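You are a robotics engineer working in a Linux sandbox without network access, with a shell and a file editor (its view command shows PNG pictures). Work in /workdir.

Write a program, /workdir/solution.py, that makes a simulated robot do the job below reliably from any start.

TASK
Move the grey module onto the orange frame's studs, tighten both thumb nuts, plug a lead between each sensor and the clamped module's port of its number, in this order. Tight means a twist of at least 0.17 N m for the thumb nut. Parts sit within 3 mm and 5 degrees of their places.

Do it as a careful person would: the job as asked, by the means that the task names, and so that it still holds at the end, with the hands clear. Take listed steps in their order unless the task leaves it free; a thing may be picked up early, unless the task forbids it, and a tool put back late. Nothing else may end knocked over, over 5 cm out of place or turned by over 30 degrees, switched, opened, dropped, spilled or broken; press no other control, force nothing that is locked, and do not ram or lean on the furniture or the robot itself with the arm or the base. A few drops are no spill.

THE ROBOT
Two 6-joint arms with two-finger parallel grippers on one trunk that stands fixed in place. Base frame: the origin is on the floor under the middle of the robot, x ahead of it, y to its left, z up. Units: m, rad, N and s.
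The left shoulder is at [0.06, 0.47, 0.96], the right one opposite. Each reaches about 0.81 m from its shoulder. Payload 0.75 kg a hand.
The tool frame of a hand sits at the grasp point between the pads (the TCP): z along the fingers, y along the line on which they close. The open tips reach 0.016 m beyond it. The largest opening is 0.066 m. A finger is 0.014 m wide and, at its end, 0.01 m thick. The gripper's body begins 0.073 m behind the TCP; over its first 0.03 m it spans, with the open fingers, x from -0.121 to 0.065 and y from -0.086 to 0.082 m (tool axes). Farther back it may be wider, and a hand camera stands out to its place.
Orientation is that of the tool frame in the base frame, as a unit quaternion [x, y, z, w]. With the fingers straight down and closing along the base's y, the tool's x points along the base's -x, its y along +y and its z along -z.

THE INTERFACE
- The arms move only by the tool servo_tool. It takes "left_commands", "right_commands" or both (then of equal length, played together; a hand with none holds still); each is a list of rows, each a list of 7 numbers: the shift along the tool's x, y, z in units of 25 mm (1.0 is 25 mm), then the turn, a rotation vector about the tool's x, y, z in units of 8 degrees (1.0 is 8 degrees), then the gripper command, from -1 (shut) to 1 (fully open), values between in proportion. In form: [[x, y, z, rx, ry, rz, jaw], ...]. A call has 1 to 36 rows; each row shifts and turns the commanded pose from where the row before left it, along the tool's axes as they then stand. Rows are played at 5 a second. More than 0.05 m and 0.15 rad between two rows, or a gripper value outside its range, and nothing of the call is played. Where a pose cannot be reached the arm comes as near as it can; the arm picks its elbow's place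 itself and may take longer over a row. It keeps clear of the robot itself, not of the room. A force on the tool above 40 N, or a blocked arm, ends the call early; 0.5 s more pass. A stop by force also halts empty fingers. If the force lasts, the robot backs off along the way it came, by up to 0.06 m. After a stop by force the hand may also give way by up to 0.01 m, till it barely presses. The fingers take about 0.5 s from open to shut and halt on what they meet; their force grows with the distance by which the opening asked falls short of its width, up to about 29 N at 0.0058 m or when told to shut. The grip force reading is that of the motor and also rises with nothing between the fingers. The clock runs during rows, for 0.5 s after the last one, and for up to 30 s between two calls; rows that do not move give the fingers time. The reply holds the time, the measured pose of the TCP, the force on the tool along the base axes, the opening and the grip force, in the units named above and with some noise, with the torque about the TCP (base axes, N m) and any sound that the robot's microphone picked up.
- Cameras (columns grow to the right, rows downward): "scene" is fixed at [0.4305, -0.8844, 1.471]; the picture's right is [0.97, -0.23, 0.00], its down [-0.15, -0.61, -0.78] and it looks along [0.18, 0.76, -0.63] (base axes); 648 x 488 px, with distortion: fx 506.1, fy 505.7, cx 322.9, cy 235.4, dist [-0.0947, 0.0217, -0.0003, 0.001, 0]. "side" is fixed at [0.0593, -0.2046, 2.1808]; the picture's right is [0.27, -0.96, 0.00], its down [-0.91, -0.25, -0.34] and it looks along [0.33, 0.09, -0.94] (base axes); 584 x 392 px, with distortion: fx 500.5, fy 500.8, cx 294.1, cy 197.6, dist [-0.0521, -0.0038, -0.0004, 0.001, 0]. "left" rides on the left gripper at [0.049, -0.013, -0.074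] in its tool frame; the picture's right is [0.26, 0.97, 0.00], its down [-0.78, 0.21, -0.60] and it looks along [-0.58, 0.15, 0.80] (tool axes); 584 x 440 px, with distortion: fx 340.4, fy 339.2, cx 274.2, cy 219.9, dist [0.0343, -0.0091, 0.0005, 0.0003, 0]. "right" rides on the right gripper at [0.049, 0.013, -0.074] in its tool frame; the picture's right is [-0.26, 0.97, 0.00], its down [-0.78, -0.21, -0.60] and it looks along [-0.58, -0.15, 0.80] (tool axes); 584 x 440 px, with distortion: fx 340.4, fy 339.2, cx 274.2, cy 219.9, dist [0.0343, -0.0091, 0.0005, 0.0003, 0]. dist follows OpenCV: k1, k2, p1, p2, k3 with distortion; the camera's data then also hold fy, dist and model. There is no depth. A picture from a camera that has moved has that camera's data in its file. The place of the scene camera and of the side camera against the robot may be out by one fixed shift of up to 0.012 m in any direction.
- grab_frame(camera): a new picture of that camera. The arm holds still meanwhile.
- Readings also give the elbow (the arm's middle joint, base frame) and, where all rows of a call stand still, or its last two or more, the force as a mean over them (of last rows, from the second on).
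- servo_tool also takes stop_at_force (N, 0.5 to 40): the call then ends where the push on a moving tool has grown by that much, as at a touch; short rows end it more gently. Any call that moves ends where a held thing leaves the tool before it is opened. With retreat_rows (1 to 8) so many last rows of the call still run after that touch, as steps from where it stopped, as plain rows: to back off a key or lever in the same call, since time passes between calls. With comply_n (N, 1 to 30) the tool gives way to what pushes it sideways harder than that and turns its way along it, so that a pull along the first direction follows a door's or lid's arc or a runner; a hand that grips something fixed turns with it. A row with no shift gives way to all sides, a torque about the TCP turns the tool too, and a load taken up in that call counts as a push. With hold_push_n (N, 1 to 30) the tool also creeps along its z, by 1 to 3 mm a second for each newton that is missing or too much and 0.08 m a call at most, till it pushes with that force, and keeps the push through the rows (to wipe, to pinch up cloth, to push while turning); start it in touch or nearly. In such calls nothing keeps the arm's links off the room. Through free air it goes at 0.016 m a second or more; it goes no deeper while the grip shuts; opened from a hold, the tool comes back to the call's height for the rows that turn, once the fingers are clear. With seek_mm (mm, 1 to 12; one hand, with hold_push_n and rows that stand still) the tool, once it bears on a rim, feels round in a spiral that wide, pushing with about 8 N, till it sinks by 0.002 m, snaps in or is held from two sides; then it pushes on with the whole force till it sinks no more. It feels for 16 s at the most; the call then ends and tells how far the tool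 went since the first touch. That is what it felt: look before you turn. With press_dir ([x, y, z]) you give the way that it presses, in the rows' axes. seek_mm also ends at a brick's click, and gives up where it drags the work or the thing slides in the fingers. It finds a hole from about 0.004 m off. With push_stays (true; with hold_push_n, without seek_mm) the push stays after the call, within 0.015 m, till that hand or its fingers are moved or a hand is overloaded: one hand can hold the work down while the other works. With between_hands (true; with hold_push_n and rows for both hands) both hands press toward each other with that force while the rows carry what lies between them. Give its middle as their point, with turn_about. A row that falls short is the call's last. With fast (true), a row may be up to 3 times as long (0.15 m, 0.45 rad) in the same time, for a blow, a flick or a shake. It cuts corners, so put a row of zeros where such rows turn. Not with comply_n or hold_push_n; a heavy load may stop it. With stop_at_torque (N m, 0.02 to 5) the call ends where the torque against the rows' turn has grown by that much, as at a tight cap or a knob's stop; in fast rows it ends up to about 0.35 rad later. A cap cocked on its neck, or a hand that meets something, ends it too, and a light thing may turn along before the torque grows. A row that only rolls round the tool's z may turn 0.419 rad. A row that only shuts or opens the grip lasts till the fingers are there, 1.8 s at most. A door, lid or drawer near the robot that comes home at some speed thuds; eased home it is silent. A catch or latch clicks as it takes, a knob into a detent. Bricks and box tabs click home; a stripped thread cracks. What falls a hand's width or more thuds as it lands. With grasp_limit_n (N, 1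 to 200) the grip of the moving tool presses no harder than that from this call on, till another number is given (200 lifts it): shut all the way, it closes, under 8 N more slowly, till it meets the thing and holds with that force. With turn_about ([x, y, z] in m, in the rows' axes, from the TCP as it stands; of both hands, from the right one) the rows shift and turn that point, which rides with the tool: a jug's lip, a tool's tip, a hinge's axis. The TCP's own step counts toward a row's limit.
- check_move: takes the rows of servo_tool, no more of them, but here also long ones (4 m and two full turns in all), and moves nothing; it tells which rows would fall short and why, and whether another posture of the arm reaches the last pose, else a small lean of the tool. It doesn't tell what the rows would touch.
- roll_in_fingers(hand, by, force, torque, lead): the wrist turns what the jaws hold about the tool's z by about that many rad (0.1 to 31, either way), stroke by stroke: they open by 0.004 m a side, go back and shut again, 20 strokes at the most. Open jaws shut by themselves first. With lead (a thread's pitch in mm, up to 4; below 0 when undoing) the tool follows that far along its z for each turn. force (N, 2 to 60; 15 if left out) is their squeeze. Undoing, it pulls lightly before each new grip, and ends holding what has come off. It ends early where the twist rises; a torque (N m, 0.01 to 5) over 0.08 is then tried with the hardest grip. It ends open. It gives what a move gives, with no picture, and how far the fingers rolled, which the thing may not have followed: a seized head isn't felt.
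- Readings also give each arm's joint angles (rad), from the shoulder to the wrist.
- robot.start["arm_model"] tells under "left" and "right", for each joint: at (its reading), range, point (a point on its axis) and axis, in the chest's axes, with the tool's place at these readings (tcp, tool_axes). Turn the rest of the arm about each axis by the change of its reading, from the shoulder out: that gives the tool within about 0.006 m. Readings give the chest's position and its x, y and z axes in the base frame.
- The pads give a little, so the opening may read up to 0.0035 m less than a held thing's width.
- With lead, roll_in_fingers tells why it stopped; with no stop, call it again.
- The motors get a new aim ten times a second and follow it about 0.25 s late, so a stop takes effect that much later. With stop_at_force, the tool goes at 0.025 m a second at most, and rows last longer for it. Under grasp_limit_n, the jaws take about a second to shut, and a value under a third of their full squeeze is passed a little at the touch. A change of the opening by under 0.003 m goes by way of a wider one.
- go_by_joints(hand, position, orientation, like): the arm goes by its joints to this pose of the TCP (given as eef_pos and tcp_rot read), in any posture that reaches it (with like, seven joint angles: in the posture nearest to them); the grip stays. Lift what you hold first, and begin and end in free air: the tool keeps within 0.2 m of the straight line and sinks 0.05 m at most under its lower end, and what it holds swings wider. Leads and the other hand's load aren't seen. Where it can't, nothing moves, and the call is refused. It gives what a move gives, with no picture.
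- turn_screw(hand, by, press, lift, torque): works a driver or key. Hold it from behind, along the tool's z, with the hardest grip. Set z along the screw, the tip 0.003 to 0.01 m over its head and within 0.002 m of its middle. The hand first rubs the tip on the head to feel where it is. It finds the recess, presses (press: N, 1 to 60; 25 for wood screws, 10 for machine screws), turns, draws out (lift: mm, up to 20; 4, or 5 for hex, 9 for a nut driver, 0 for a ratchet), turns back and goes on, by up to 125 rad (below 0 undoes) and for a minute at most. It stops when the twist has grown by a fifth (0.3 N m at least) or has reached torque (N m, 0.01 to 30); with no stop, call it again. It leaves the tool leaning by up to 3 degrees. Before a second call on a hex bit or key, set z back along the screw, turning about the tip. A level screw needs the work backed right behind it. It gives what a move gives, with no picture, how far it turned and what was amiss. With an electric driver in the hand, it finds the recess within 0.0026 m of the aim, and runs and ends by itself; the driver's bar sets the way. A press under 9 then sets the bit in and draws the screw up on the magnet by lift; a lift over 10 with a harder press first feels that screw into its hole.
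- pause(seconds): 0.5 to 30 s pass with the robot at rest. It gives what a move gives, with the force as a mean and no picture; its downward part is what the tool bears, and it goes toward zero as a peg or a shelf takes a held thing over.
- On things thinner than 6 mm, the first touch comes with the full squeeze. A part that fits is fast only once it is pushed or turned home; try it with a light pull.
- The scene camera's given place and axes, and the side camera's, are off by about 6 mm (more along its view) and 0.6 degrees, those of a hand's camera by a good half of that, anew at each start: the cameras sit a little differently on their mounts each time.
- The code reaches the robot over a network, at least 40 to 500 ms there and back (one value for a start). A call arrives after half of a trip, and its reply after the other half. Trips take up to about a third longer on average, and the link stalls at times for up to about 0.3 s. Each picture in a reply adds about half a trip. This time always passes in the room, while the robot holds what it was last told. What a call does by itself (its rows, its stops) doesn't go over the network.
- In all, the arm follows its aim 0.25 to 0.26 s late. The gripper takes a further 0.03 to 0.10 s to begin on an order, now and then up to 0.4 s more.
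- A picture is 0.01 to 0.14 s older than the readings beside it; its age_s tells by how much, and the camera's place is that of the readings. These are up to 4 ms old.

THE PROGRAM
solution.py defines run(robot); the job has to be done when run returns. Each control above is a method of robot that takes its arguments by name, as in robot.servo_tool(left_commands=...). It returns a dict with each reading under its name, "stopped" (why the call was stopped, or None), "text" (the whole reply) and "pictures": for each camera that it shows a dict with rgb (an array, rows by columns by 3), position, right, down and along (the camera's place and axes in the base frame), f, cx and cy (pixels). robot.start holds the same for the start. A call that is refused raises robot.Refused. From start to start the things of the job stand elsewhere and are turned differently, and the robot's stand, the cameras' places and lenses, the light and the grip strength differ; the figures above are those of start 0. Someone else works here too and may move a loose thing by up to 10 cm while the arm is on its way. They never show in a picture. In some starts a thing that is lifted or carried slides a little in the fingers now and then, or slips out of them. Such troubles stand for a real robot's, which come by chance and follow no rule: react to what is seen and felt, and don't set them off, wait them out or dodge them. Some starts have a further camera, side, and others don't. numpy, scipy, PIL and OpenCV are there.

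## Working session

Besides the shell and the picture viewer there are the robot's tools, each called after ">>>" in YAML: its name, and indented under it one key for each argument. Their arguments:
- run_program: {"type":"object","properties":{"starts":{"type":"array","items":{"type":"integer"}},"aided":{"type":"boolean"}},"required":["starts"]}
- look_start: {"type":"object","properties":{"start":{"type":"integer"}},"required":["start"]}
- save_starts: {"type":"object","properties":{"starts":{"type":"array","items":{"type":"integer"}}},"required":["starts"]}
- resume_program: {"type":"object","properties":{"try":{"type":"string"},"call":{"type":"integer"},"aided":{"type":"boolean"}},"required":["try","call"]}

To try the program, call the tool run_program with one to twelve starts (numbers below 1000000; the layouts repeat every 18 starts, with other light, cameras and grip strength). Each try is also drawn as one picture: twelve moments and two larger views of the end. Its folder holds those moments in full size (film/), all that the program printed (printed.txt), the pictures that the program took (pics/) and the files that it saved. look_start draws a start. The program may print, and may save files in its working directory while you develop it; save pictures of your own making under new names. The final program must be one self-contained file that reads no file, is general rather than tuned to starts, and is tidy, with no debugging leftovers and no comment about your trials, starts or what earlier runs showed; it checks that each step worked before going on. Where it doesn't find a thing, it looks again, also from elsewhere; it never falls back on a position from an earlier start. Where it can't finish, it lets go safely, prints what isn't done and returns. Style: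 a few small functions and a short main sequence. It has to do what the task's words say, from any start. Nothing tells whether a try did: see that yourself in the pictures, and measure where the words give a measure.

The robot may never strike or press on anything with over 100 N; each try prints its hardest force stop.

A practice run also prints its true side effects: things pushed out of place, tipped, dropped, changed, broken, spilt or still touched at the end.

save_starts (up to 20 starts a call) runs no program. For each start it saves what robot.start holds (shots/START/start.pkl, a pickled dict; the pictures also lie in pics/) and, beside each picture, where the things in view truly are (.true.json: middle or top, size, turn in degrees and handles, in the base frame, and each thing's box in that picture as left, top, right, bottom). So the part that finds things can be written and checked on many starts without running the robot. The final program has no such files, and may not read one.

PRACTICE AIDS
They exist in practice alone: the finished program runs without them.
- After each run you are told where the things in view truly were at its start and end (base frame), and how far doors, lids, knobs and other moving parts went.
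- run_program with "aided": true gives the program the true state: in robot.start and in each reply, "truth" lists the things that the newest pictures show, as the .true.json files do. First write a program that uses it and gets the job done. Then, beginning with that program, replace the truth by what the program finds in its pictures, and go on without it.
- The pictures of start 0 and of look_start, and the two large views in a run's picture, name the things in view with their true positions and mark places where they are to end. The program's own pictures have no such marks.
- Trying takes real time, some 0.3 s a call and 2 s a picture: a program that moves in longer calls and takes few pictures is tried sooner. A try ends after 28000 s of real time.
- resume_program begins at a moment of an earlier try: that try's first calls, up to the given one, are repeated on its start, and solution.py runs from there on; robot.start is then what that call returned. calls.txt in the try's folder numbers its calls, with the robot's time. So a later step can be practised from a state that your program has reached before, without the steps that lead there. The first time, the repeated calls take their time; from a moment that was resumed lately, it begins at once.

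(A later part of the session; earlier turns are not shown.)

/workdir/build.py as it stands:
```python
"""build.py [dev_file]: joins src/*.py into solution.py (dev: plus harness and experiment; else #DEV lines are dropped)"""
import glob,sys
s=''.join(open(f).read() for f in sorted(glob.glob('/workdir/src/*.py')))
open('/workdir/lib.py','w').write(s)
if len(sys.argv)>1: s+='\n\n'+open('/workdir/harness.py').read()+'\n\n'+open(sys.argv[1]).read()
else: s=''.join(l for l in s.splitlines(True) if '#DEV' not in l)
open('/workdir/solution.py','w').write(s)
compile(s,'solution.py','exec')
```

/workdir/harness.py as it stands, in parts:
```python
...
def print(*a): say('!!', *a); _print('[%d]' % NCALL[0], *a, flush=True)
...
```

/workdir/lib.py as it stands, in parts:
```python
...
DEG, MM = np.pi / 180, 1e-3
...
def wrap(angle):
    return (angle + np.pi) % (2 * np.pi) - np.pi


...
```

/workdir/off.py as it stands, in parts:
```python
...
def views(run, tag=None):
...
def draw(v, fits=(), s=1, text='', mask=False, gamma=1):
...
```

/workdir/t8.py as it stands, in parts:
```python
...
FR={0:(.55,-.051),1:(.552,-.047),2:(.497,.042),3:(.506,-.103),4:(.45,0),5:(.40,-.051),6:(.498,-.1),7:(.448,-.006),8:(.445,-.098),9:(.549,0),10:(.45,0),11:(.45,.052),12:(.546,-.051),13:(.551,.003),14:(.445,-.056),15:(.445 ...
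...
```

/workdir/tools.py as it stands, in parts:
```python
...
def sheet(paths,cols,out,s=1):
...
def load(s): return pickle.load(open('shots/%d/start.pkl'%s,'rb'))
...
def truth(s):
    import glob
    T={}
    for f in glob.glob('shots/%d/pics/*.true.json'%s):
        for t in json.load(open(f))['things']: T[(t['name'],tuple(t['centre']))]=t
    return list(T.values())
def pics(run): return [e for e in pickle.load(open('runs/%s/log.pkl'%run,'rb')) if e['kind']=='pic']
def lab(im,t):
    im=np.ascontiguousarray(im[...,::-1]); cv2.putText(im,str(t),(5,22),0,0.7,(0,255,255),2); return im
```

```bash
cd /workdir && cat src/64_nuts.py src/90_main.py harness.py e11.py off.py t8.py
```

```text
# ---------------------------------------------------------------- the thumb nuts

NUT_BALLS, NUT_OPENING, THREAD, PITCH, TWIST = np.array([[0, 0, .013, .012]]), .04, .006, .001, .17
NUT_BOX, NUT_TILTS = ((-.011, -.011, 0), (.011, .011, NUT_HEIGHT)), np.array([0, 10, 20, 25, 30, 35, 40, 45]) * DEG


def nut_grip(azimuth, tilt):
    """Pose of a tool that holds a nut, from the nut's foot."""
    R = leaning(azimuth, tilt)
    return pose(R, .015 * Z - R @ [.0027, 0, .009])


def azimuth_of(T):
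    return heading(np.cross(T[:3, 1], Z))


def facing(grip, azimuth):
    """A grip on a round part, turned about the part's axis to this azimuth."""
    return flat(0, 0, 0, azimuth - azimuth_of(grip)) @ grip


def place_nuts(job, places):
    """Notes where loose nuts stand."""
    job.nuts = places
    job.room.clear('nut')
    for k, p in enumerate(places):
        job.room.put(('nut', k), pose(p=p), *NUT_BOX)
        job.room.depth = max(job.room.depth, p[0] + .03)


def arcs(arm, foot, tilt, lifts, opening=NUT_OPENING, margin=2 * MM):
    """Runs of azimuths, clockwise, at which the open hand can stand round a nut."""
    azimuths = heading(foot - arm.shoulder) + np.arange(170, -171, -5) * DEG
    qs = np.array([[arm.joints_for(shifted(nut_grip(a, tilt), foot + lift * Z)) for a in azimuths] for lift in lifts])
    good = (arm.slack(qs).min(0) > .04) & (qs[..., 2].min(0) > .7)
    good &= np.min([arm.clearance(q, opening, True) for q in qs], 0) > margin
    good[1:] &= np.abs(np.diff(qs, axis=1)).max((0, 2)) < .3
    return [np.array([a for a, _ in run]) for ok, run in itertools.groupby(zip(azimuths, good), lambda x: x[1]) if ok]


def stroke(arm, foot, tilt):
    """Azimuths of the longest stroke that turns a nut with this tilt."""
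    return max(arcs(arm, foot, tilt, (0, .012)), key=len, default=[])


def middle_spot(job):
    """A place on the table that both arms reach."""
    return np.array([job.room.frame[0, 3] - PLATE[0] - .04, 0, job.room.table])


def locate_nut(job, taker):
    """Place of a loose nut on the table."""
    points = [*job.nuts, *search_places(job, job.left), middle_spot(job), *search_places(job, job.right)]
    for attempt, point in enumerate(points):
        found = find_nuts(overview(job, taker, point, .3, attempt), job.room.table, point, .25)
        found = [p for p in found if job.room.distance(p + .02 * Z) > -.012]
        for p in sorted(found, key=lambda p: norm(p - taker.shoulder)):
            close = find_nuts(overview(job, taker, p, .17, attempt), job.room.table, p, .12)
            if any(norm(p - q) < .015 for q in close):
                close.sort(key=lambda q: norm(p - q))
                place_nuts(job, close + [q for q in found if all(norm(q - c) > .02 for c in close)])
                return close[0]
    raise Trouble('no loose nut is to be seen')


def nut_in(view, guess, covariance):
    """Fit of a nut near a guessed pose."""
    steps = [0 * Z] + [.005 * s * axis for axis in np.eye(3) for s in (1, -1)]
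    fits = [Fit([view], nut_edges, guess, covariance, (12, 8, 6, 4), shifted(guess, step)) for step in steps]
    return max(fits, key=lambda fit: fit.support)


def held_nut(arm, grip):
    """The grip on a nut as the hand's own camera shows it."""
    guess = arm.pose @ inv(grip)
    fit = nut_in(look(arm), guess, carried(spread([.003, .0015, .003], [.01, .06, .01]), arm.pose, guess[:3, 3]))
    say('held nut', mmdeg(gap(inv(arm.pose) @ fit.T, inv(grip))), int(fit.support), round(fit.share, 2), arm.width)  #DEV
    return inv(fit.T) @ arm.pose if fit.share > .4 else grip


def nut_approach(job, arm, tilts):
    """A grip on the first of the loose nuts with one of these tilts, the first being the best; or None."""
    foot, others = job.nuts[0], job.nuts[1:]
    place_nuts(job, others)
    choices = [(min(len(run), 6) - k, nut_grip(run[len(run) // 2], tilt))
               for k, tilt in enumerate(tilts) for run in arcs(arm, foot, tilt, (0, .02, .045), NUT_OPENING + .008, 3.5 * MM)]
    place_nuts(job, [foot] + others)
    return max(choices, key=lambda choice: choice[0])[1] if choices else None


def pick_nut(job, arm, grip):
    """Takes up the first of the loose nuts; gives the grip as it came out."""
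    if grip is None:
        raise Trouble('the %s hand cannot get at the nut' % arm.hand)
    foot = job.nuts[0]
    park(arm.other)
    arm.grip(NUT_OPENING + .008)
    arm.move(shifted(grip, foot + .045 * Z))
    arm.settle(shifted(grip, foot + .03 * Z), within=2 * MM, tries=3)
    fit = nut_in(look(arm), pose(p=foot), spread([.003, .003, .002], .01))
    say('nut seen', (fit.T[:3, 3] - foot) * 1000, int(fit.support), round(fit.share, 2), 'tilt', round(between(grip[:3, 2], -Z) / DEG))  #DEV
    if fit.share < .45:
        raise Trouble('the nut is no longer where it was')
    arm.slide(shifted(grip, fit.T[:3, 3]))
    if arm.settle(shifted(grip, fit.T[:3, 3]), within=1.5 * MM, tries=5) < 4 * MM:
        arm.grip(0., grasp_limit_n=200)
    if abs(arm.width - 2 * NUT_RADIUS) > .004:
        raise Trouble('the %s hand missed the nut' % arm.hand)
    grip = shifted(arm.pose, -fit.T[:3, 3])
    arm.carry(NUT_BALLS, grip)
    arm.slide(shifted(arm.pose, .03 * Z))
    place_nuts(job, job.nuts[1:])
    return held_nut(arm, grip)


def pass_nut(job, arm):
    """Carries a nut to where the other arm can take it."""
    spot = middle_spot(job)
    grip = pick_nut(job, arm, nut_approach(job, arm, [tilt for tilt in NUT_TILTS if len(stroke(arm, spot, tilt)) > 3]))
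    run = stroke(arm, spot, between(grip[:3, 2], -Z))
    if not len(run):
        raise Trouble('the %s hand cannot pass the nut on' % arm.hand)
    nearest = run[np.abs(wrap(run - azimuth_of(arm.pose))).argmin()]
    put_down(arm, shifted(facing(grip, nearest), spot), NUT_OPENING)
    place_nuts(job, [spot] + job.nuts)


def swing(arm, grip, foot, to, push=None, **options):
    """Turns the hand round a nut to an azimuth; gives the angle turned clockwise, and why it was stopped."""
    ahead = heading(foot - arm.shoulder)
    start, to = ahead + wrap(np.array([azimuth_of(arm.pose), to]) - ahead)
    stops = [arm.joints_for(shifted(facing(grip, a), foot)) for a in np.linspace(start, to, 2 + int(abs(to - start) / .13))]
    reply = arm.follow(stops[1:], 1.6, None if push is None else (inv(grip)[:3, 3], -push * Z, 0 * Z), **options)
    if push is not None: say('   swing', round((start - ahead - wrap(azimuth_of(arm.pose) - ahead)) / DEG), (apply(arm.pose, inv(grip)[:3, 3]) - foot) * 1000, reply[arm.hand + '_wrist_torque'][2], arm.width, nut_truth(foot))  #DEV
    return start - ahead - wrap(azimuth_of(arm.pose) - ahead), reply['stopped']


def stud_foot(job, arm):
    """Where a tight nut stands on the stud of this arm's side."""
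    return apply(job.room.frame, STUDS[job.arms.index(arm)] * [1, 1, 0] + (SEAT[2, 3] + FLANGE[2]) * Z)


def nut_height(view, foot):
    """How high a nut stands on its stud, or None if there is none."""
    fit = nut_in(view, pose(p=foot + THREAD / 2 * Z), spread([.0015, .0015, .003], .01))
    off = fit.T[:3, 3] - foot
    say('   on stud', off * 1000, int(fit.support), round(fit.share, 2), nut_truth(foot))  #DEV
    return off[2] if fit.share > .55 and fit.support > 20 and norm(off[:2]) < .004 else None


def start_nut(job, arm, tilts):
    """Sets a loose nut on this arm's stud and gives it its first turn."""
    foot = stud_foot(job, arm)
    locate_nut(job, arm)
    if nut_approach(job, arm, tilts) is None:
        pass_nut(job, arm.other)
        locate_nut(job, arm)
    grips = [pick_nut(job, arm, nut_approach(job, arm, tilts))]
    run = stroke(arm, foot, between(grips[0][:3, 2], -Z))
    if len(run) < 4:
        raise Trouble('the nut sits askew in the %s hand' % arm.hand)

    def measure():
        swing(arm, grips[-1], foot + .02 * Z, run[0])
        grips.append(facing(held_nut(arm, grips[-1]), run[0]))
        return shifted(grips[-1], foot + THREAD / 2 * Z), inv(grips[-1])[:3, 3]

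    def attempt(goal, point):
        if bear_down(arm, goal, point, (0, 2, 4)) > .006:
            return False
        job.turned[arm.hand] = swing(arm, grips[-1], apply(arm.pose, point), run[:19][-1], push=4)[0]
        return is_fast(arm, point)

    arm.move(shifted(facing(grips[0], run[0]), foot + .035 * Z), .6)
    feel_in(arm, measure, .007, attempt)
    let_go(arm, NUT_OPENING, .03)


def regrip_nut(arm, foot, grip, height):
    """Swings the open hand to a grip round the nut on a stud, and shuts it; gives the nut's height."""
    arm.grip(NUT_OPENING)
    swing(arm, grip, foot + height * Z, azimuth_of(grip))
    seen = nut_height(look(arm), foot)
    if seen is None:
        raise Trouble('no nut stands on the %s stud' % arm.hand)
    height = np.clip((height + seen) / 2, 0, THREAD)
    if arm.settle(shifted(grip, foot + height * Z), inv(grip)[:3, 3], 2.5 * MM) > 6 * MM:
        raise Trouble('the %s hand does not get round the nut' % arm.hand)
    arm.grip(0., grasp_limit_n=200)
    return height


def tighten_nut(job, arm, tilt):
    """Turns a nut down stroke by stroke till the twist stops it, then on till the hardest grip slips."""
    foot = stud_foot(job, arm)
    run, height, tight = stroke(arm, foot, tilt), THREAD, False
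    grip = nut_grip(run[0], tilt)
    arm.grip(NUT_OPENING)
    arm.move(shifted(grip, foot + .03 * Z))
    arm.slide(shifted(grip, foot + height * Z))
    while True:
        height = regrip_nut(arm, foot, grip, height)
        if tight:
            swing(arm, grip, foot + height * Z, run[0] - 40 * DEG, push=0)
            arm.grip(NUT_OPENING); nut_height(look(arm), foot)  #DEV
            return let_go(arm, NUT_OPENING)
        to_go = THREAD / PITCH * 2 * np.pi - job.turned[arm.hand]
        if to_go < -6 * np.pi:
            raise Trouble('the %s nut does not get tight' % arm.hand)
        end = max(run[-1], run[0] - max(to_go + .5, 1.))
        turned, stopped = swing(arm, grip, foot + height * Z, end, push=0, stop_at_torque=TWIST)
        job.turned[arm.hand] += max(turned, .2)
        tight = 'torque' in str(stopped) and height < THREAD / 2 + MM


def fit_nut(job, arm):
    foot = stud_foot(job, arm)
    lengths = {tilt: len(stroke(arm, foot, tilt)) for tilt in NUT_TILTS}
    tilts = sorted((tilt for tilt in NUT_TILTS if lengths[tilt] > 6), key=lengths.get, reverse=True)
    if not tilts:
        raise Trouble('the %s stud is out of reach' % arm.hand)
    if arm.hand not in job.turned or nut_height(from_above(arm, foot, .17), foot) is None:
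        start_nut(job, arm, tilts)
    tighten_nut(job, arm, tilts[0])
    job.room.put(('stud', arm.hand), pose(p=foot), *NUT_BOX)


# ---------------------------------------------------------------- the main sequence


def free_hands(job):
    """Puts back whatever the hands hold, and takes them out of the work."""
    for arm in job.arms:
        try:
            if arm.held:
                put_down(arm, arm.taken_at, min(arm.width + .02, WIDEST))
            else:
                let_go(arm, np.clip(arm.width + .016, arm.opening, WIDEST), .05)
        except Trouble as trouble:
            print('letting go: %s' % trouble)


def persist(step, job, *arguments, tries=5):
    """Does a step, and begins it anew when it goes wrong."""
    for left in range(tries - 1, -1, -1):
        try:
            return step(job, *arguments)
        except Trouble as trouble:
            print('%s: %s' % (step.__name__, trouble))
            free_hands(job)
            if not left:
                raise
import pickle, time, traceback, sys, os
np.set_printoptions(precision=2, suppress=True, linewidth=170)
LOG, TAG, JOB, NCALL = [], [''], [None], [0]
def tag(t): TAG[0] = t
_print, SAY, MOVES = print, open('say.txt', 'w'), []
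def say(*a): _print('[%d %.0fs]' % (NCALL[0], JOB[0].t if JOB[0] and hasattr(JOB[0], 't') else 0), *a, flush=True, file=SAY)
def print(*a): say('!!', *a); _print('[%d]' % NCALL[0], *a, flush=True)
_play = Arm.play
def play(self, aims, **options):
    e = dict(hand=self.hand, tag=TAG[0], aim0=self.aim.copy(), before=self.reading, aims=np.array(aims), strain=self.strain.copy(), options=options, held=self.held, offsets=self.offsets)
    MOVES.append(e)
    try:
        r = _play(self, aims, **options); e.update(short=r['short'], torque=r[self.hand + '_wrist_torque']); return r
    finally: e.update(after=self.reading, n=NCALL[0], force=self.force, width=self.width)
Arm.play = play
def mmdeg(g): return np.round(g * np.r_[[1000] * 3, [57.3] * 3], 1)
_look = look
def look(arm):
    v = _look(arm)
    LOG.append(dict(tag=TAG[0], hand=arm.hand, n=NCALL[0], jpg=cv2.imencode('.png', v.rgb)[1], focal=v.focal, centre=v.centre, dist=v.dist, T=v.T, reading=v.reading,
                    rounding=v.rounding, gape=v.gape, lens=arm.lens, offsets=arm.offsets, pose=arm.pose, frame=arm.room.frame, truth=JOB[0].truth if JOB[0] else None))
    return v
class Spy:
    def __init__(s, robot): s.robot, s.start, s.Refused = robot, robot.start, robot.Refused
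    def __getattr__(s, name):
        def call(**k):
            r = getattr(s.robot, name)(**k); NCALL[0] += 1
            if JOB[0]:
                JOB[0].t = r.get('time', getattr(JOB[0], 't', 0))
                if 'truth' in r: JOB[0].truth = r['truth']
            if name != 'grab_frame':
                x = extra(r)
                if x: say(name, {a: b for a, b in k.items() if 'commands' not in a}, '|', x)
            return r
        return call
def extra(r): return ' / '.join(l for l in r['text'].split('\n') if not l.startswith(('time', 'left_', 'right_', 'chest', 'left joints', 'right joints', 'stops so far')))
def tr(job, name): return [np.round(np.array(t['centre']) * 1000) for t in job.truth or [] if name in t['name']]
def checkpoint(job, name):
    rb = job.robot; job.robot = None
    for a in job.arms: a.robot = None
    pickle.dump((job, NCALL[0]), open('ck_%s.pkl' % name, 'wb')) if False else pickle.dump((flatten(job), NCALL[0]), open('ck_%s.pkl' % name, 'wb'))
    job.robot = rb
    for a in job.arms: a.robot = rb
    print('CHECKPOINT', name, 'call', NCALL[0])
def flatten(job):
    c = job.calibration
    return dict(job={k: v for k, v in job.__dict__.items() if k not in ('robot', 'room', 'left', 'right', 'arms', 'calibration')}, room=job.room.__dict__,
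                arms=[{k: v for k, v in a.__dict__.items() if k not in ('robot', 'room', 'other')} for a in job.arms],
                cal={k: v for k, v in c.__dict__.items() if k not in ('arms', 'room')})
def restore(job, path):
    d, NCALL[0] = pickle.load(open(path, 'rb'))
    job.__dict__.update(d['job']); job.room.__dict__.update(d['room'])
    for a, x in zip(job.arms, d['arms']): a.__dict__.update(x); a.note(job.robot.start)
    JOB[0].t = job.robot.start['time']
    job.calibration = Calibration(job.arms, job.room); job.calibration.__dict__.update(d['cal'])
def run(robot):
    job = JOB[0] = Job(Spy(robot)); job.truth = job.truth0 = robot.start.get('truth'); t0 = time.process_time()
    try: experiment(job)
    except Exception: say(traceback.format_exc()); print(traceback.format_exc()[-500:])
    finally:
        pickle.dump(LOG, open('log.pkl', 'wb')); pickle.dump(MOVES, open('moves.pkl', 'wb')); print('cpu', round(time.process_time() - t0))
def start_no(): return int(os.getcwd().split('start')[-1].split('_')[0])
SURVEYS = {4: '009', 1: '009', 0: '019', 5: '019', 9: '019', 13: '019'}
def begin(job):
    if job.robot.start['time'] > 1: restore(job, '/workdir/runs/%s_start%d/ck_survey.pkl' % (SURVEYS[start_no()], start_no()))
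    else: tag('survey'); survey(job); checkpoint(job, 'survey')
def nut_truth(foot): return [(t['centre'][2], t['yaw']) for t in JOB[0].truth or [] if 'nut' in t['name'] and norm(t['centre'] - foot) < .03]
def experiment(job):
    begin(job); tag('module'); persist(mount_module, job)
    for arm in job.arms:
        tag('nut ' + arm.hand); persist(fit_nut, job, arm); say('NUT DONE', arm.hand)
    for arm in job.arms: park(arm)
    checkpoint(job, 'nuts')
    tag('table')
    for k, point in enumerate(search_places(job, job.right)[:5]): from_above(job.right, point, .27, k)
import pickle, os, glob
os.system('python3 /workdir/build.py --lib') if False else None
exec(''.join(open(f).read() for f in sorted(glob.glob('/workdir/src/*.py'))))
from tools import sheet, lab
np.set_printoptions(precision=2, suppress=True, linewidth=170)
def mmdeg(g): return np.round(g * np.r_[[1000] * 3, [57.3] * 3], 1)
def say(*a): print(*a)
def tag(t): pass
def views(run, tag=None):
    V = []
    for e in pickle.load(open('/workdir/runs/%s/log.pkl' % run, 'rb')):
        if tag and not e['tag'].startswith(tag): continue
        T = e['T']
        v = View(dict(rgb=cv2.imdecode(e['jpg'], 1), f=e['focal'][0], fy=e['focal'][1], cx=e['centre'][0], cy=e['centre'][1], dist=e['dist'], right=T[:3, 0], down=T[:3, 1], along=T[:3, 2], position=T[:3, 3]))
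        v.e = e; v.gape = e['gape']
        for hull in finger_hulls(e['gape']): v.cover(apply(inv(e['lens']), hull))
        V.append(v)
    return V
def draw(v, fits=(), s=1, text='', mask=False, gamma=1):
    im = v.rgb[..., ::-1].copy()
    if gamma != 1: im = (255 * (im / 255.) ** gamma).astype(np.uint8)
    if mask: im[v.free == 0] = im[v.free == 0] // 2 + np.uint8([0, 0, 70])
    im = cv2.resize(im, None, fx=s, fy=s, interpolation=cv2.INTER_CUBIC)
    for model, T in fits:
        C = inv(v.T) @ T; P, n, o, w = match_edges(v, C, model(inv(C)[:3, 3]), 2)
        for p, oo, ww in zip(v.pixels(P), o, w):
            cv2.circle(im, tuple(np.int32(((p + .5) * s - .5) * 8)), 9, (0, 255, 0) if abs(oo) < 1 and ww > .3 else (255, 0, 255), -1, cv2.LINE_AA, 3)
    cv2.putText(im, str(text), (5, 20), 0, .6, (0, 255, 255), 2)
    return im
def crop(v, im, point, half, s=1):
    u = v.project(np.array(point)) * s; return cv2.getRectSubPix(im, (int(2 * half * s),) * 2, (float(u[0]), float(u[1])))
from off import *; from tools import load, truth
import time
FR={0:(.55,-.051),1:(.552,-.047),2:(.497,.042),3:(.506,-.103),4:(.45,0),5:(.40,-.051),6:(.498,-.1),7:(.448,-.006),8:(.445,-.098),9:(.549,0),10:(.45,0),11:(.45,.052),12:(.546,-.051),13:(.551,.003),14:(.445,-.056),15:(.445,.052),16:(.511,.031),17:(.499,-.105)}
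class R: pass
def mk(s,d=(0,0,0)):
    r=R(); r.start=load(s); job=Job(r); job.room.set_frame(shifted(flat(*FR[s],.781),d)); job.room.depth=FR[s][0]+.12+d[0]; return job
if __name__=='__main__':
  for s,d in [(9,(0,0,0)),(9,(.012,0,0)),(9,(.009,0,-.009)),(13,(.012,0,0)),(13,(.009,0,-.009)),(0,(.012,0,0)),(0,(.008,.008,-.005)),(16,(.008,-.008,-.005)),(2,(.008,-.008,-.005)),(3,(.008,.008,-.005))]:
    job=mk(s,d); t=[t for t in truth(s) if 'module' in t['name']][0]; T=shifted(flat(*t['centre'][:2],.7413,np.radians(t['yaw']+90)),d); out=[]
    for k in range(3):
        try: arm,G,P,last=module_plan(job,T)
        except Trouble as e: out.append('FAIL'); break
        out.append((arm.hand,'tilt',round(np.degrees(between(G[:3,2],-Z))),'camdown' if G[2,0]<0 else 'camup','y',round((G[1,3]+.008*G[1,2])*1000),'to',(inv(job.room.frame)@P)[:2,3].round(2).tolist(),'lean',round(between(P[:3,2],Z)/DEG),'slack',round(float(arm.slack(arm.joints_for(P@G))),2))); T=P
        if last: break
    print(s,d,*out)
```

```bash
cd /workdir && cat tools.py t18.py && python3 -c "
from off import *
for r in ['026_start0','026_start2']:
    V=views(r,'table'); print(r,len(V))
ims=[draw(v) for r in ['026_start0','026_start3'] for v in views(r,'table')[:3]]
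cv2.imwrite('v/a.png',np.vstack([np.hstack(ims[:3]),np.hstack(ims[3:])]))
"; ls runs | tail -40; cat shots/0/pics/000_scene.true.json | python3 -c "
import json,sys
d=json.load(sys.stdin)
print(type(d)); 
for t in (d if isinstance(d,list) else d.get('things',d)): print(t)
" | cut -c1-330
```

```text
import cv2, numpy as np, json, pickle
def up(path, box=None, s=3, out='v/a.png'):
    im=cv2.imread(path)
    if box: im=im[box[1]:box[3],box[0]:box[2]]
    cv2.imwrite(out,cv2.resize(im,None,fx=s,fy=s,interpolation=cv2.INTER_CUBIC))
def sheet(paths,cols,out,s=1):
    ims=[cv2.imread(p) if isinstance(p,str) else p for p in paths]
    h=max(i.shape[0] for i in ims); w=max(i.shape[1] for i in ims)
    rows=(len(ims)+cols-1)//cols
    S=np.zeros((rows*h,cols*w,3),np.uint8)
    for k,i in enumerate(ims):
        S[k//cols*h:k//cols*h+i.shape[0],k%cols*w:k%cols*w+i.shape[1]]=i
    if s!=1: S=cv2.resize(S,None,fx=s,fy=s,interpolation=cv2.INTER_AREA if s<1 else cv2.INTER_CUBIC)
    cv2.imwrite(out,S)
def load(s): return pickle.load(open('shots/%d/start.pkl'%s,'rb'))
def KD(p): return np.array([[p['f'],0,p['cx']],[0,p['fy'],p['cy']],[0,0,1.]]),np.array(p['dist'],float)
def Rc(p): return np.array([p['right'],p['down'],p['along']]).T
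def proj(p,X):
    K,D=KD(p); Xc=(np.asarray(X,float).reshape(-1,3)-p['position'])@Rc(p)
    return cv2.projectPoints(Xc,np.zeros(3),np.zeros(3),K,D)[0].reshape(-1,2)
def topview(p,z,x0=0.15,x1=0.85,y0=-0.55,y1=0.55,res=0.001):
    xs=np.arange(x1,x0,-res); ys=np.arange(y1,y0,-res)
    X,Y=np.meshgrid(xs,ys,indexing='ij')
    uv=proj(p,np.stack([X,Y,np.full_like(X,z)],-1)).reshape(X.shape+(2,)).astype(np.float32)
    return cv2.remap(p['rgb'],uv[...,0],uv[...,1],cv2.INTER_LINEAR)
def truth(s):
    import glob
    T={}
    for f in glob.glob('shots/%d/pics/*.true.json'%s):
        for t in json.load(open(f))['things']: T[(t['name'],tuple(t['centre']))]=t
    return list(T.values())
def pics(run): return [e for e in pickle.load(open('runs/%s/log.pkl'%run,'rb')) if e['kind']=='pic']
def lab(im,t):
    im=np.ascontiguousarray(im[...,::-1]); cv2.putText(im,str(t),(5,22),0,0.7,(0,255,255),2); return im
from t8 import *
SENS={1:0,3:1,2:2,4:3}
def sockets(job,n): F=job.room.frame; return apply(F,SENSORS[SENS[n]]), apply(F@SEAT,PORTS[n-1])
def options(job,arm,p,alpha,along):
    az=heading(p-arm.shoulder)+np.arange(-80,81,4)*DEG; best=(-99,0,0)
    qs=np.array([[arm.joints_for(pose(R:=leaning(a,alpha),p+(along-.009+l)*Z-R@[.0027,0,.007])) for a in az] for l in (0,.03)])
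    ok=(arm.slack(qs).min(0)>.05)&(np.abs(qs[0]-qs[1]).max(1)<.6)&(qs[...,2].min(0)>.62)
    c=arm.clearance(qs[0],.022,True)
    c=np.where(ok,c,-.099); k=c.argmax()
    return c[k]*1000,az[k]/DEG
import sys
for alpha,along in ((68,.035),(62,.035),(56,.035)):
  print('alpha',alpha)
  for s in (9,0,2,3,4,5,8,11):
    res=[]
    for plan in ('4l3l2l1l','4r3l2l1l','1r2r3r4r','3r4r2l1l','2r1l3r4r','3l4r2l1l','2l1l3r4r','2r3r4r1l'):
        job=mk(s,(.006,0,-.003)); place_module(job.room,job.room.frame@SEAT); worst=[]
        for a in job.arms: job.room.put(('stud',a.hand),pose(p=stud_foot(job,a)),*NUT_BOX)
        for k in range(0,8,2):
            n=int(plan[k]); arm=job.left if plan[k+1]=='l' else job.right
            for j,p in enumerate(sockets(job,n)[::-1]):
                worst.append(options(job,arm,p,alpha*DEG,along)[0])
                job.room.put(('plug',n,j),pose(p=p),(-.0065,-.0065,0),(.0065,.0065,.036)); job.room.put(('boot',n,j),pose(p=p),(-.003,-.003,0),(.003,.003,.06))
        res.append('%s %3d'%(plan,min(worst)))
    print('%2d'%s,' '.join(res))
026_start0 5
026_start2 5
006_start4
007_start11
007_start4
008_start1
008_start2
008_start3
009_start1
009_start4
010_start4
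011_start4
012_start4
013_start4
014_start4
015_start4
016_start4
017_start4
018_start4
019_start0
019_start13
019_start5
019_start9
020_start5
021_start9
022_start9
023_start9
024_start9
025_start10
025_start4
025_start5
025_start9
026_start0
026_start11
026_start12
026_start2
026_start3
026_start8
027_start0
027_start2
027_start3
027_start8
<class 'dict'>
{'name': 'small electronic module', 'centre': [0.513, 0.278, 0.763], 'size': [0.244, 0.056, 0.046], 'yaw': -82.0, 'tilt': 0, 'foot_top_z': [0.74, 0.786], 'box': [232, 152, 276, 203]}
{'name': 'thumb nut', 'centre': [0.64, 0.387, 0.75], 'size': [0.024, 0.024, 0.02], 'yaw': -145.0, 'tilt': 0, 'foot_top_z': [0.74, 0.76], 'box': [287, 145, 295, 155]}
{'name': 'thumb nut', 'centre': [0.655, 0.264, 0.75], 'size': [0.024, 0.024, 0.02], 'yaw': -114.0, 'tilt': 0, 'foot_top_z': [0.74, 0.76], 'box': [301, 166, 310, 176]}
{'name': 'sensor lead', 'centre': [0.403, -0.426, 0.743], 'corners': [[0.421, -0.478, 0.742], [0.42, -0.359, 0.747], [0.38, -0.36, 0.747], [0.391, -0.476, 0.742]], 'top_z': 0.748, 'box': [221, 376, 261, 448]}
{'name': 'lead plug', 'centre': [0.379, -0.334, 0.747], 'size': [0.015, 0.015, 0.054], 'yaw': 178.0, 'tilt': 90, 'foot_top_z': [0.74, 0.755], 'box': [215, 357, 226, 383]}
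{'name': 'lead plug', 'centre': [0.419, -0.333, 0.747], 'size': [0.015, 0.015, 0.054], 'yaw': -179.0, 'tilt': 90, 'foot_top_z': [0.74, 0.755], 'box': [238, 352, 249, 378]}
{'name': 'sensor lead', 'centre': [0.482, -0.385, 0.743], 'corners': [[0.513, -0.323, 0.747], [0.473, -0.316, 0.747], [0.46, -0.432, 0.742], [0.489, -0.44, 0.742]], 'top_z': 0.748, 'box': [269, 350, 301, 416]}
{'name': 'lead plug', 'centre': [0.478, -0.29, 0.747], 'size': [0.015, 0.015, 0.054], 'yaw': 166.0, 'tilt': 90, 'foot_top_z': [0.74, 0.755], 'box': [269, 328, 278, 353]}
{'name': 'lead plug', 'centre': [0.517, -0.297, 0.747], 'size': [0.015, 0.015, 0.054], 'yaw': 169.0, 'tilt': 90, 'foot_top_z': [0.74, 0.755], 'box': [291, 326, 300, 351]}
{'name': 'sensor lead', 'centre': [0.57, -0.436, 0.743], 'corners': [[0.598, -0.372, 0.747], [0.558, -0.367, 0.747], [0.55, -0.483, 0.742], [0.58, -0.49, 0.742]], 'top_z': 0.748, 'box': [325, 363, 362, 431]}
{'name': 'lead plug', 'centre': [0.561, -0.341, 0.747], 'size': [0.015, 0.015, 0.054], 'yaw': 169.0, 'tilt': 90, 'foot_top_z': [0.74, 0.755], 'box': [319, 341, 329, 366]}
{'name': 'lead plug', 'centre': [0.601, -0.346, 0.747], 'size': [0.015, 0.015, 0.054], 'yaw': 172.0, 'tilt': 90, 'foot_top_z': [0.74, 0.755], 'box': [342, 338, 352, 364]}
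{'name': 'sensor lead', 'centre': [0.672, -0.354, 0.743], 'corners': [[0.699, -0.29, 0.747], [0.66, -0.286, 0.747], [0.652, -0.402, 0.742], [0.682, -0.409, 0.742]], 'top_z': 0.748, 'box': [367, 318, 405, 377]}
{'name': 'lead plug', 'centre': [0.663, -0.26, 0.747], 'size': [0.015, 0.015, 0.054], 'yaw': 169.0, 'tilt': 90, 'foot_top_z': [0.74, 0.755], 'box': [360, 299, 371, 322]}
{'name': 'lead plug', 'centre': [0.703, -0.265, 0.747], 'size': [0.015, 0.015, 0.054], 'yaw': 172.0, 'tilt': 90, 'foot_top_z': [0.74, 0.755], 'box': [381, 297, 392, 319]}
```

View /workdir/v/a.png

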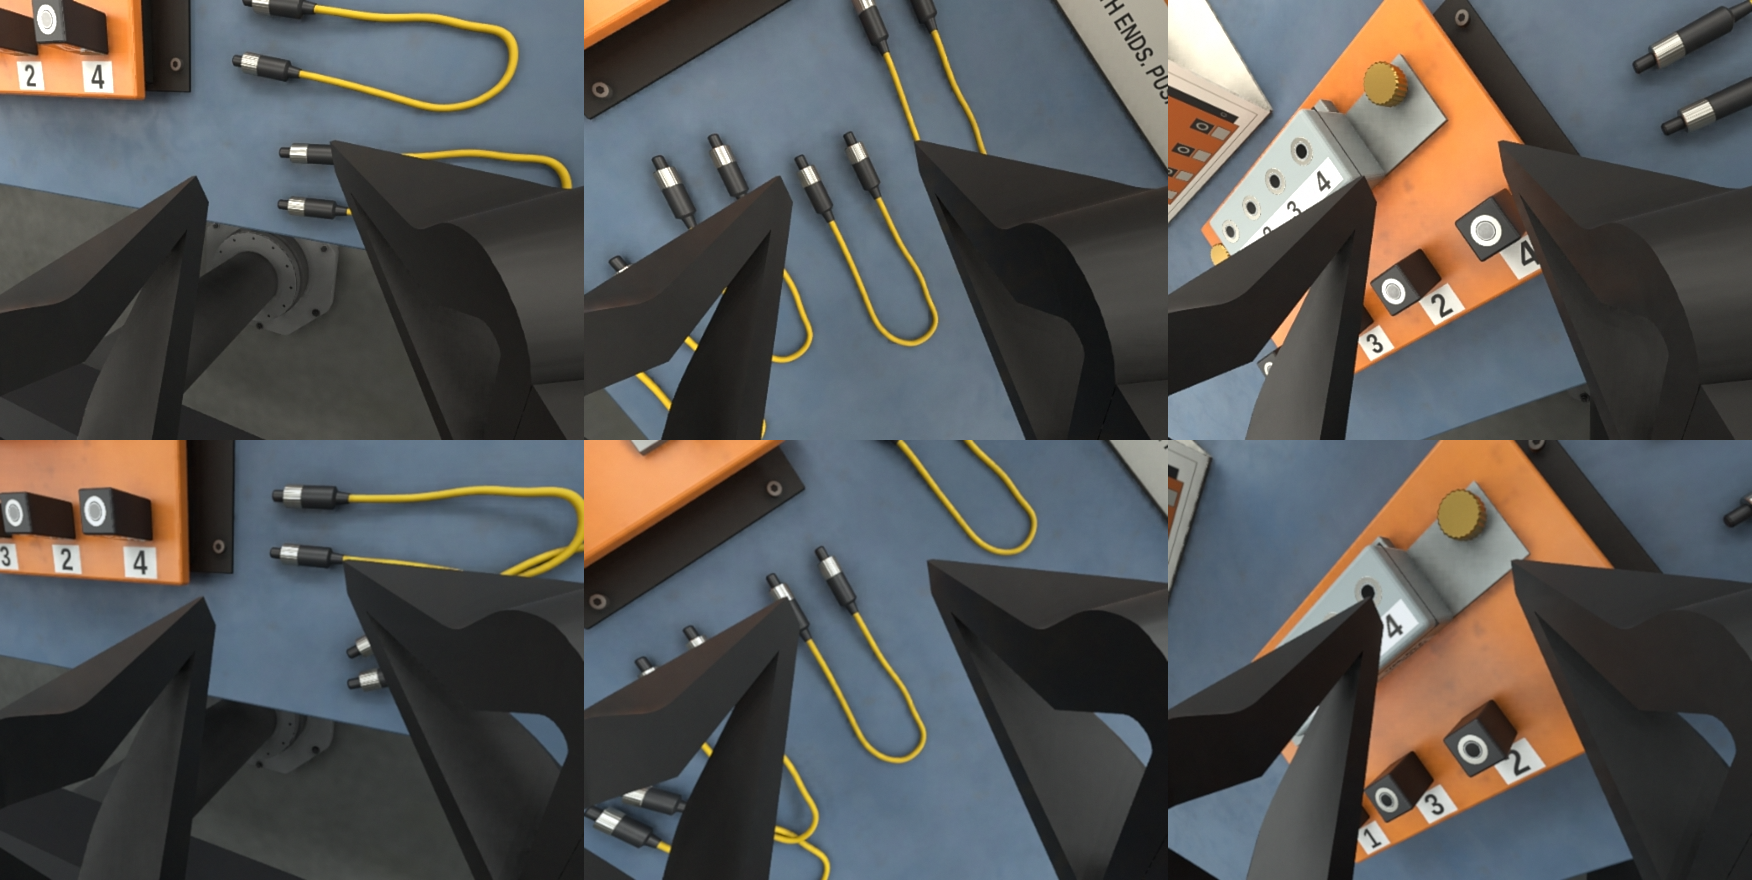

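```bash
cd /workdir && cat e12.py; ls runs/027_start0; tail -5 runs/027_start*/printed.txt; python3 - <<'E'
from t8 import *
for s in range(18):
    T=truth(s); f=np.array(FR[s])
    P=sorted([(t['centre'][0],t['centre'][1],t['yaw']) for t in T if t['name']=='lead plug'])
    print('%2d'%s,f,' '.join('(%3d,%4d,%4d)'%((x-f[0])*1000,(y-f[1])*1000,wrap(np.radians(w-180))/DEG) for x,y,w in P))
print(set(t['name'] for s in range(18) for t in truth(s)))
E
```

```text
def experiment(job):
    for arm in job.arms: park(arm)
    rng = np.random.default_rng(start_no())
    for arm in job.arms:
        for r, az, tilt in ((.42, -20, 0), (.56, -40, 10), (.66, -45, 25), (.72, -45, 55)):
            a = az * DEG * arm.side
            T = pose(leaning(a + .3, tilt * DEG), arm.shoulder + [r * np.cos(a), r * np.sin(a), -.04])
            tag('far'); arm.follow([arm.joints_for(T)]); tag('small')
            for k in range(14):
                step = np.r_[rng.normal(size=3) * rng.choice([.003, .008]), rng.normal(size=3) * .02]
                arm.follow([arm.joints_for(nudged(T, step))])
        tag('far'); park(arm)
calls.txt
film
film.png
log.pkl
moves.pkl
pics
printed.txt
say.txt
solution.py
 0 [ 0.55 -0.05] (-171,-283,  -2) (-131,-282,   0) (-72,-239, -13) (-33,-246, -11) ( 11,-290, -11) ( 50,-295,  -8) (112,-209, -11) (152,-214,  -8)
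 1 [ 0.55 -0.05] (-149,-210,-161) (-111,-197,-160) (-67,-246,-174) (-27,-243,   3) (117,-130,   9) (124,-284, -11) (156,-123,-170) (162,-291, -13)
 2 [0.5  0.04] (-156,-190, 160) (-120,-204, -22) (-66,-256,  -2) (-26,-255,   0) ( 33,-262,  -9) ( 72,-266,  -6) (109,-234,  -2) (150,-234,   0)
 3 [ 0.51 -0.1 ] (-161,-293,  21) (-133,-287,  99) (-81,-229, 176) (-42,-229, 176) ( 25,-230,  -9) ( 64,-234,  -6) (152,-151,   9) (190,-142,  12)
 4 [0.45 0.  ] (-147,-273, 158) (-117,-285, 142) (-53,-298,-177) (-13,-292,-177) ( 20,-275,   1) ( 60,-271,   4) (159,-192, -38) (193,-214, -35)
 5 [ 0.4  -0.05] (-141,-243,  -4) (-101,-243,  -2) (-53,-230, -11) (-13,-235,  -8) ( 27,-249, 178) ( 68,-253, 126) (111,-236, 158) (148,-245, 160)
 6 [ 0.5 -0.1] (-158,-263,   0) (-119,-260,   3) (-74,-280, -11) (-33,-285,  -8) (  7,-267,   4) ( 46,-261,   8) ( 90,-211,  17) (129,-196,  19)
 7 [ 0.45 -0.01] (-167,-197,   4) (-129,-193,   6) (-64,-216,  -4) (-24,-216,   0) (138,-121,  -6) (179,-122,  -2) (224,-164,  18) (260,-148,  22)
 8 [ 0.45 -0.1 ] (-157,-144,  10) (-118,-133,  13) (-43,-276,  -2) ( -4,-274,   0) ( 33,-243,   0) ( 74,-240,   3) (115,-252,   0) (154,-249,   1)
 9 [0.55 0.  ] (-143,-268,   0) (-103,-264,   4) (-65,-231, -11) (-25,-237,  -9) ( 13,-238, -11) ( 52,-244,  -9) (111,-227, -15) (150,-235, -11)
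10 [0.45 0.  ] (-159,-256,-170) (-119,-249,-170) (-81,-279,  -2) (-41,-282,  -4) ( -3,-235, -13) ( 36,-241,  -9) (111,-215,  13) (148,-202,  17)
11 [0.45 0.05] (-145,-239, -15) (-106,-247, -11) (-53,-242, -13) (-14,-248,  -9) ( 28,-263,  17) ( 67,-248,  19) (142,-137,  -2) (183,-136,   0)
12 [ 0.55 -0.05] (-134,-270,  -6) (-94,-272,  -4) (-46,-274,  -6) ( -6,-276,  -4) ( 79,-226,  -6) (119,-230, 173) (134,-153, -13) (172,-163, 166)
13 [0.55 0.  ] (-154,-194,   9) (-115,-185,  12) (-64,-268,   3) (-24,-263,   5) ( 24,-248,   1) ( 64,-244,   4) (118,-208, -13) (157,-215, -11)
14 [ 0.45 -0.06] (-158,-158, -11) (-118,-163,  -9) (-53,-245,   1) (-14,-242,   4) ( 33,-272,  18) ( 71,-257,  21) (124,-170,  -2) (164,-169,   0)
15 [0.45 0.05] (-159,-194,  -4) (-119,-195,  -2) (-52,-255,   4) (-13,-248,   8) ( 28,-284,   9) ( 68,-276,-168) (109,-191, -20) (145,-206, -22)
16 [0.51 0.03] (-172,-174,  22) (-135,-157,  22) (-76,-258,   5) (-36,-253,   5) ( 74,-245,   3) (104,-129,  -4) (114,-240,   5) (145,-129,   0)
17 [ 0.5 -0.1] (-173,-223,  -2) (-133,-223,   0) (-47,-274,  -2) ( -8,-273,   0) ( 34,-232,  -9) ( 73,-235,  -6) (143,-254,-162) (181,-240,-161)
{'wiring chart', 'sensor lead', 'leaflet', 'lead plug', 'thumb nut', 'small electronic module'}tail: option used in invalid context -- 5
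```

View /workdir/start0/pics/000_scene.png

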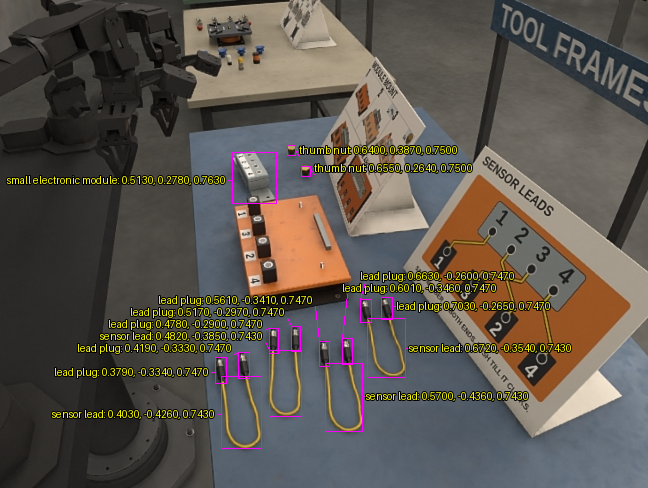

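```bash
cd /workdir
ls runs | grep -E '^00[3-7]'; python3 - <<'E'
from tools import *
for r in ['005_start4','005_start11','004_start4']:
    try:
        P=pics(r); print(r,len(P),[ (k,e.get('tag'),e.get('cam')) for k,e in enumerate(P)][:40]); print(P[0].keys())
    except Exception as e: print(r,e)
E
```

```text
003_start0
004_start11
004_start4
004_start5
005_start0
005_start17
006_start0
006_start11
006_start4
007_start11
007_start4
005_start4 [Errno 2] No such file or directory: 'runs/005_start4/log.pkl'
005_start11 [Errno 2] No such file or directory: 'runs/005_start11/log.pkl'
004_start4 35 [(0, '', 'left'), (1, '', 'left'), (2, '', 'left'), (3, '', 'left'), (4, '', 'left'), (5, '', 'left'), (6, '', 'left'), (7, '', 'left'), (8, '', 'left'), (9, '', 'left'), (10, '', 'left'), (11, '', 'left'), (12, '', 'left'), (13, 'jaw', 'left'), (14, 'jaw', 'left'), (15, 'jaw', 'left'), (16, 'jaw', 'left'), (17, 'jaw', 'left'), (18, '', 'scene'), (19, '', 'side'), (20, '', 'right'), (21, '', 'right'), (22, '', 'right'), (23, '', 'right'), (24, '', 'right'), (25, '', 'right'), (26, '', 'right'), (27, '', 'right'), (28, '', 'right'), (29, '', 'right'), (30, 'jaw', 'right'), (31, 'jaw', 'right'), (32, 'jaw', 'right'), (33, 'jaw', 'right'), (34, 'jaw', 'right')]
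dict_keys(['kind', 'h', 'cam', 'tag', 'cmd', 'jaw', 'pic', 'truth', 'r'])
```

```bash
cd /workdir && python3 - <<'E'
from tools import *
ims=[]
for r in ['005_start0','005_start17']:
    P=pics(r); print(r,[(k,e['tag'],e['cam']) for k,e in enumerate(P)])
P=pics('005_start0'); Q=pics('004_start4'); S=pics('004_start5')
ims=[lab(e['pic']['rgb'],e['cam']+e['tag']) for e in P if e['cam'] in('left','right')][:6]+[lab(e['pic']['rgb'],k) for k,e in enumerate(Q) if k in (26,27,28)]
sheet(ims,3,'v/a.png')
E
```

```text
005_start0 [(0, '', 'right'), (1, '', 'left'), (2, '', 'right'), (3, '', 'right'), (4, '', 'left'), (5, '', 'scene'), (6, '', 'left'), (7, '', 'scene'), (8, '', 'left'), (9, '', 'scene'), (10, '', 'left'), (11, '', 'scene'), (12, '', 'left'), (13, '', 'scene'), (14, '', 'left'), (15, '', 'scene'), (16, '', 'right'), (17, '', 'left'), (18, '', 'scene'), (19, '', 'right'), (20, '', 'left'), (21, '', 'scene'), (22, '', 'right'), (23, '', 'left'), (24, '', 'scene'), (25, '', 'scene'), (26, '', 'side'), (27, '', 'right')]
005_start17 [(0, '', 'right'), (1, '', 'left'), (2, '', 'right'), (3, '', 'right'), (4, '', 'left'), (5, '', 'scene'), (6, '', 'left'), (7, '', 'scene'), (8, '', 'left'), (9, '', 'scene'), (10, '', 'left'), (11, '', 'scene'), (12, '', 'left'), (13, '', 'scene'), (14, '', 'left'), (15, '', 'scene'), (16, '', 'right'), (17, '', 'left'), (18, '', 'scene'), (19, '', 'right'), (20, '', 'left'), (21, '', 'scene'), (22, '', 'right'), (23, '', 'left'), (24, '', 'scene'), (25, '', 'scene'), (26, '', 'side'), (27, '', 'right')]
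```

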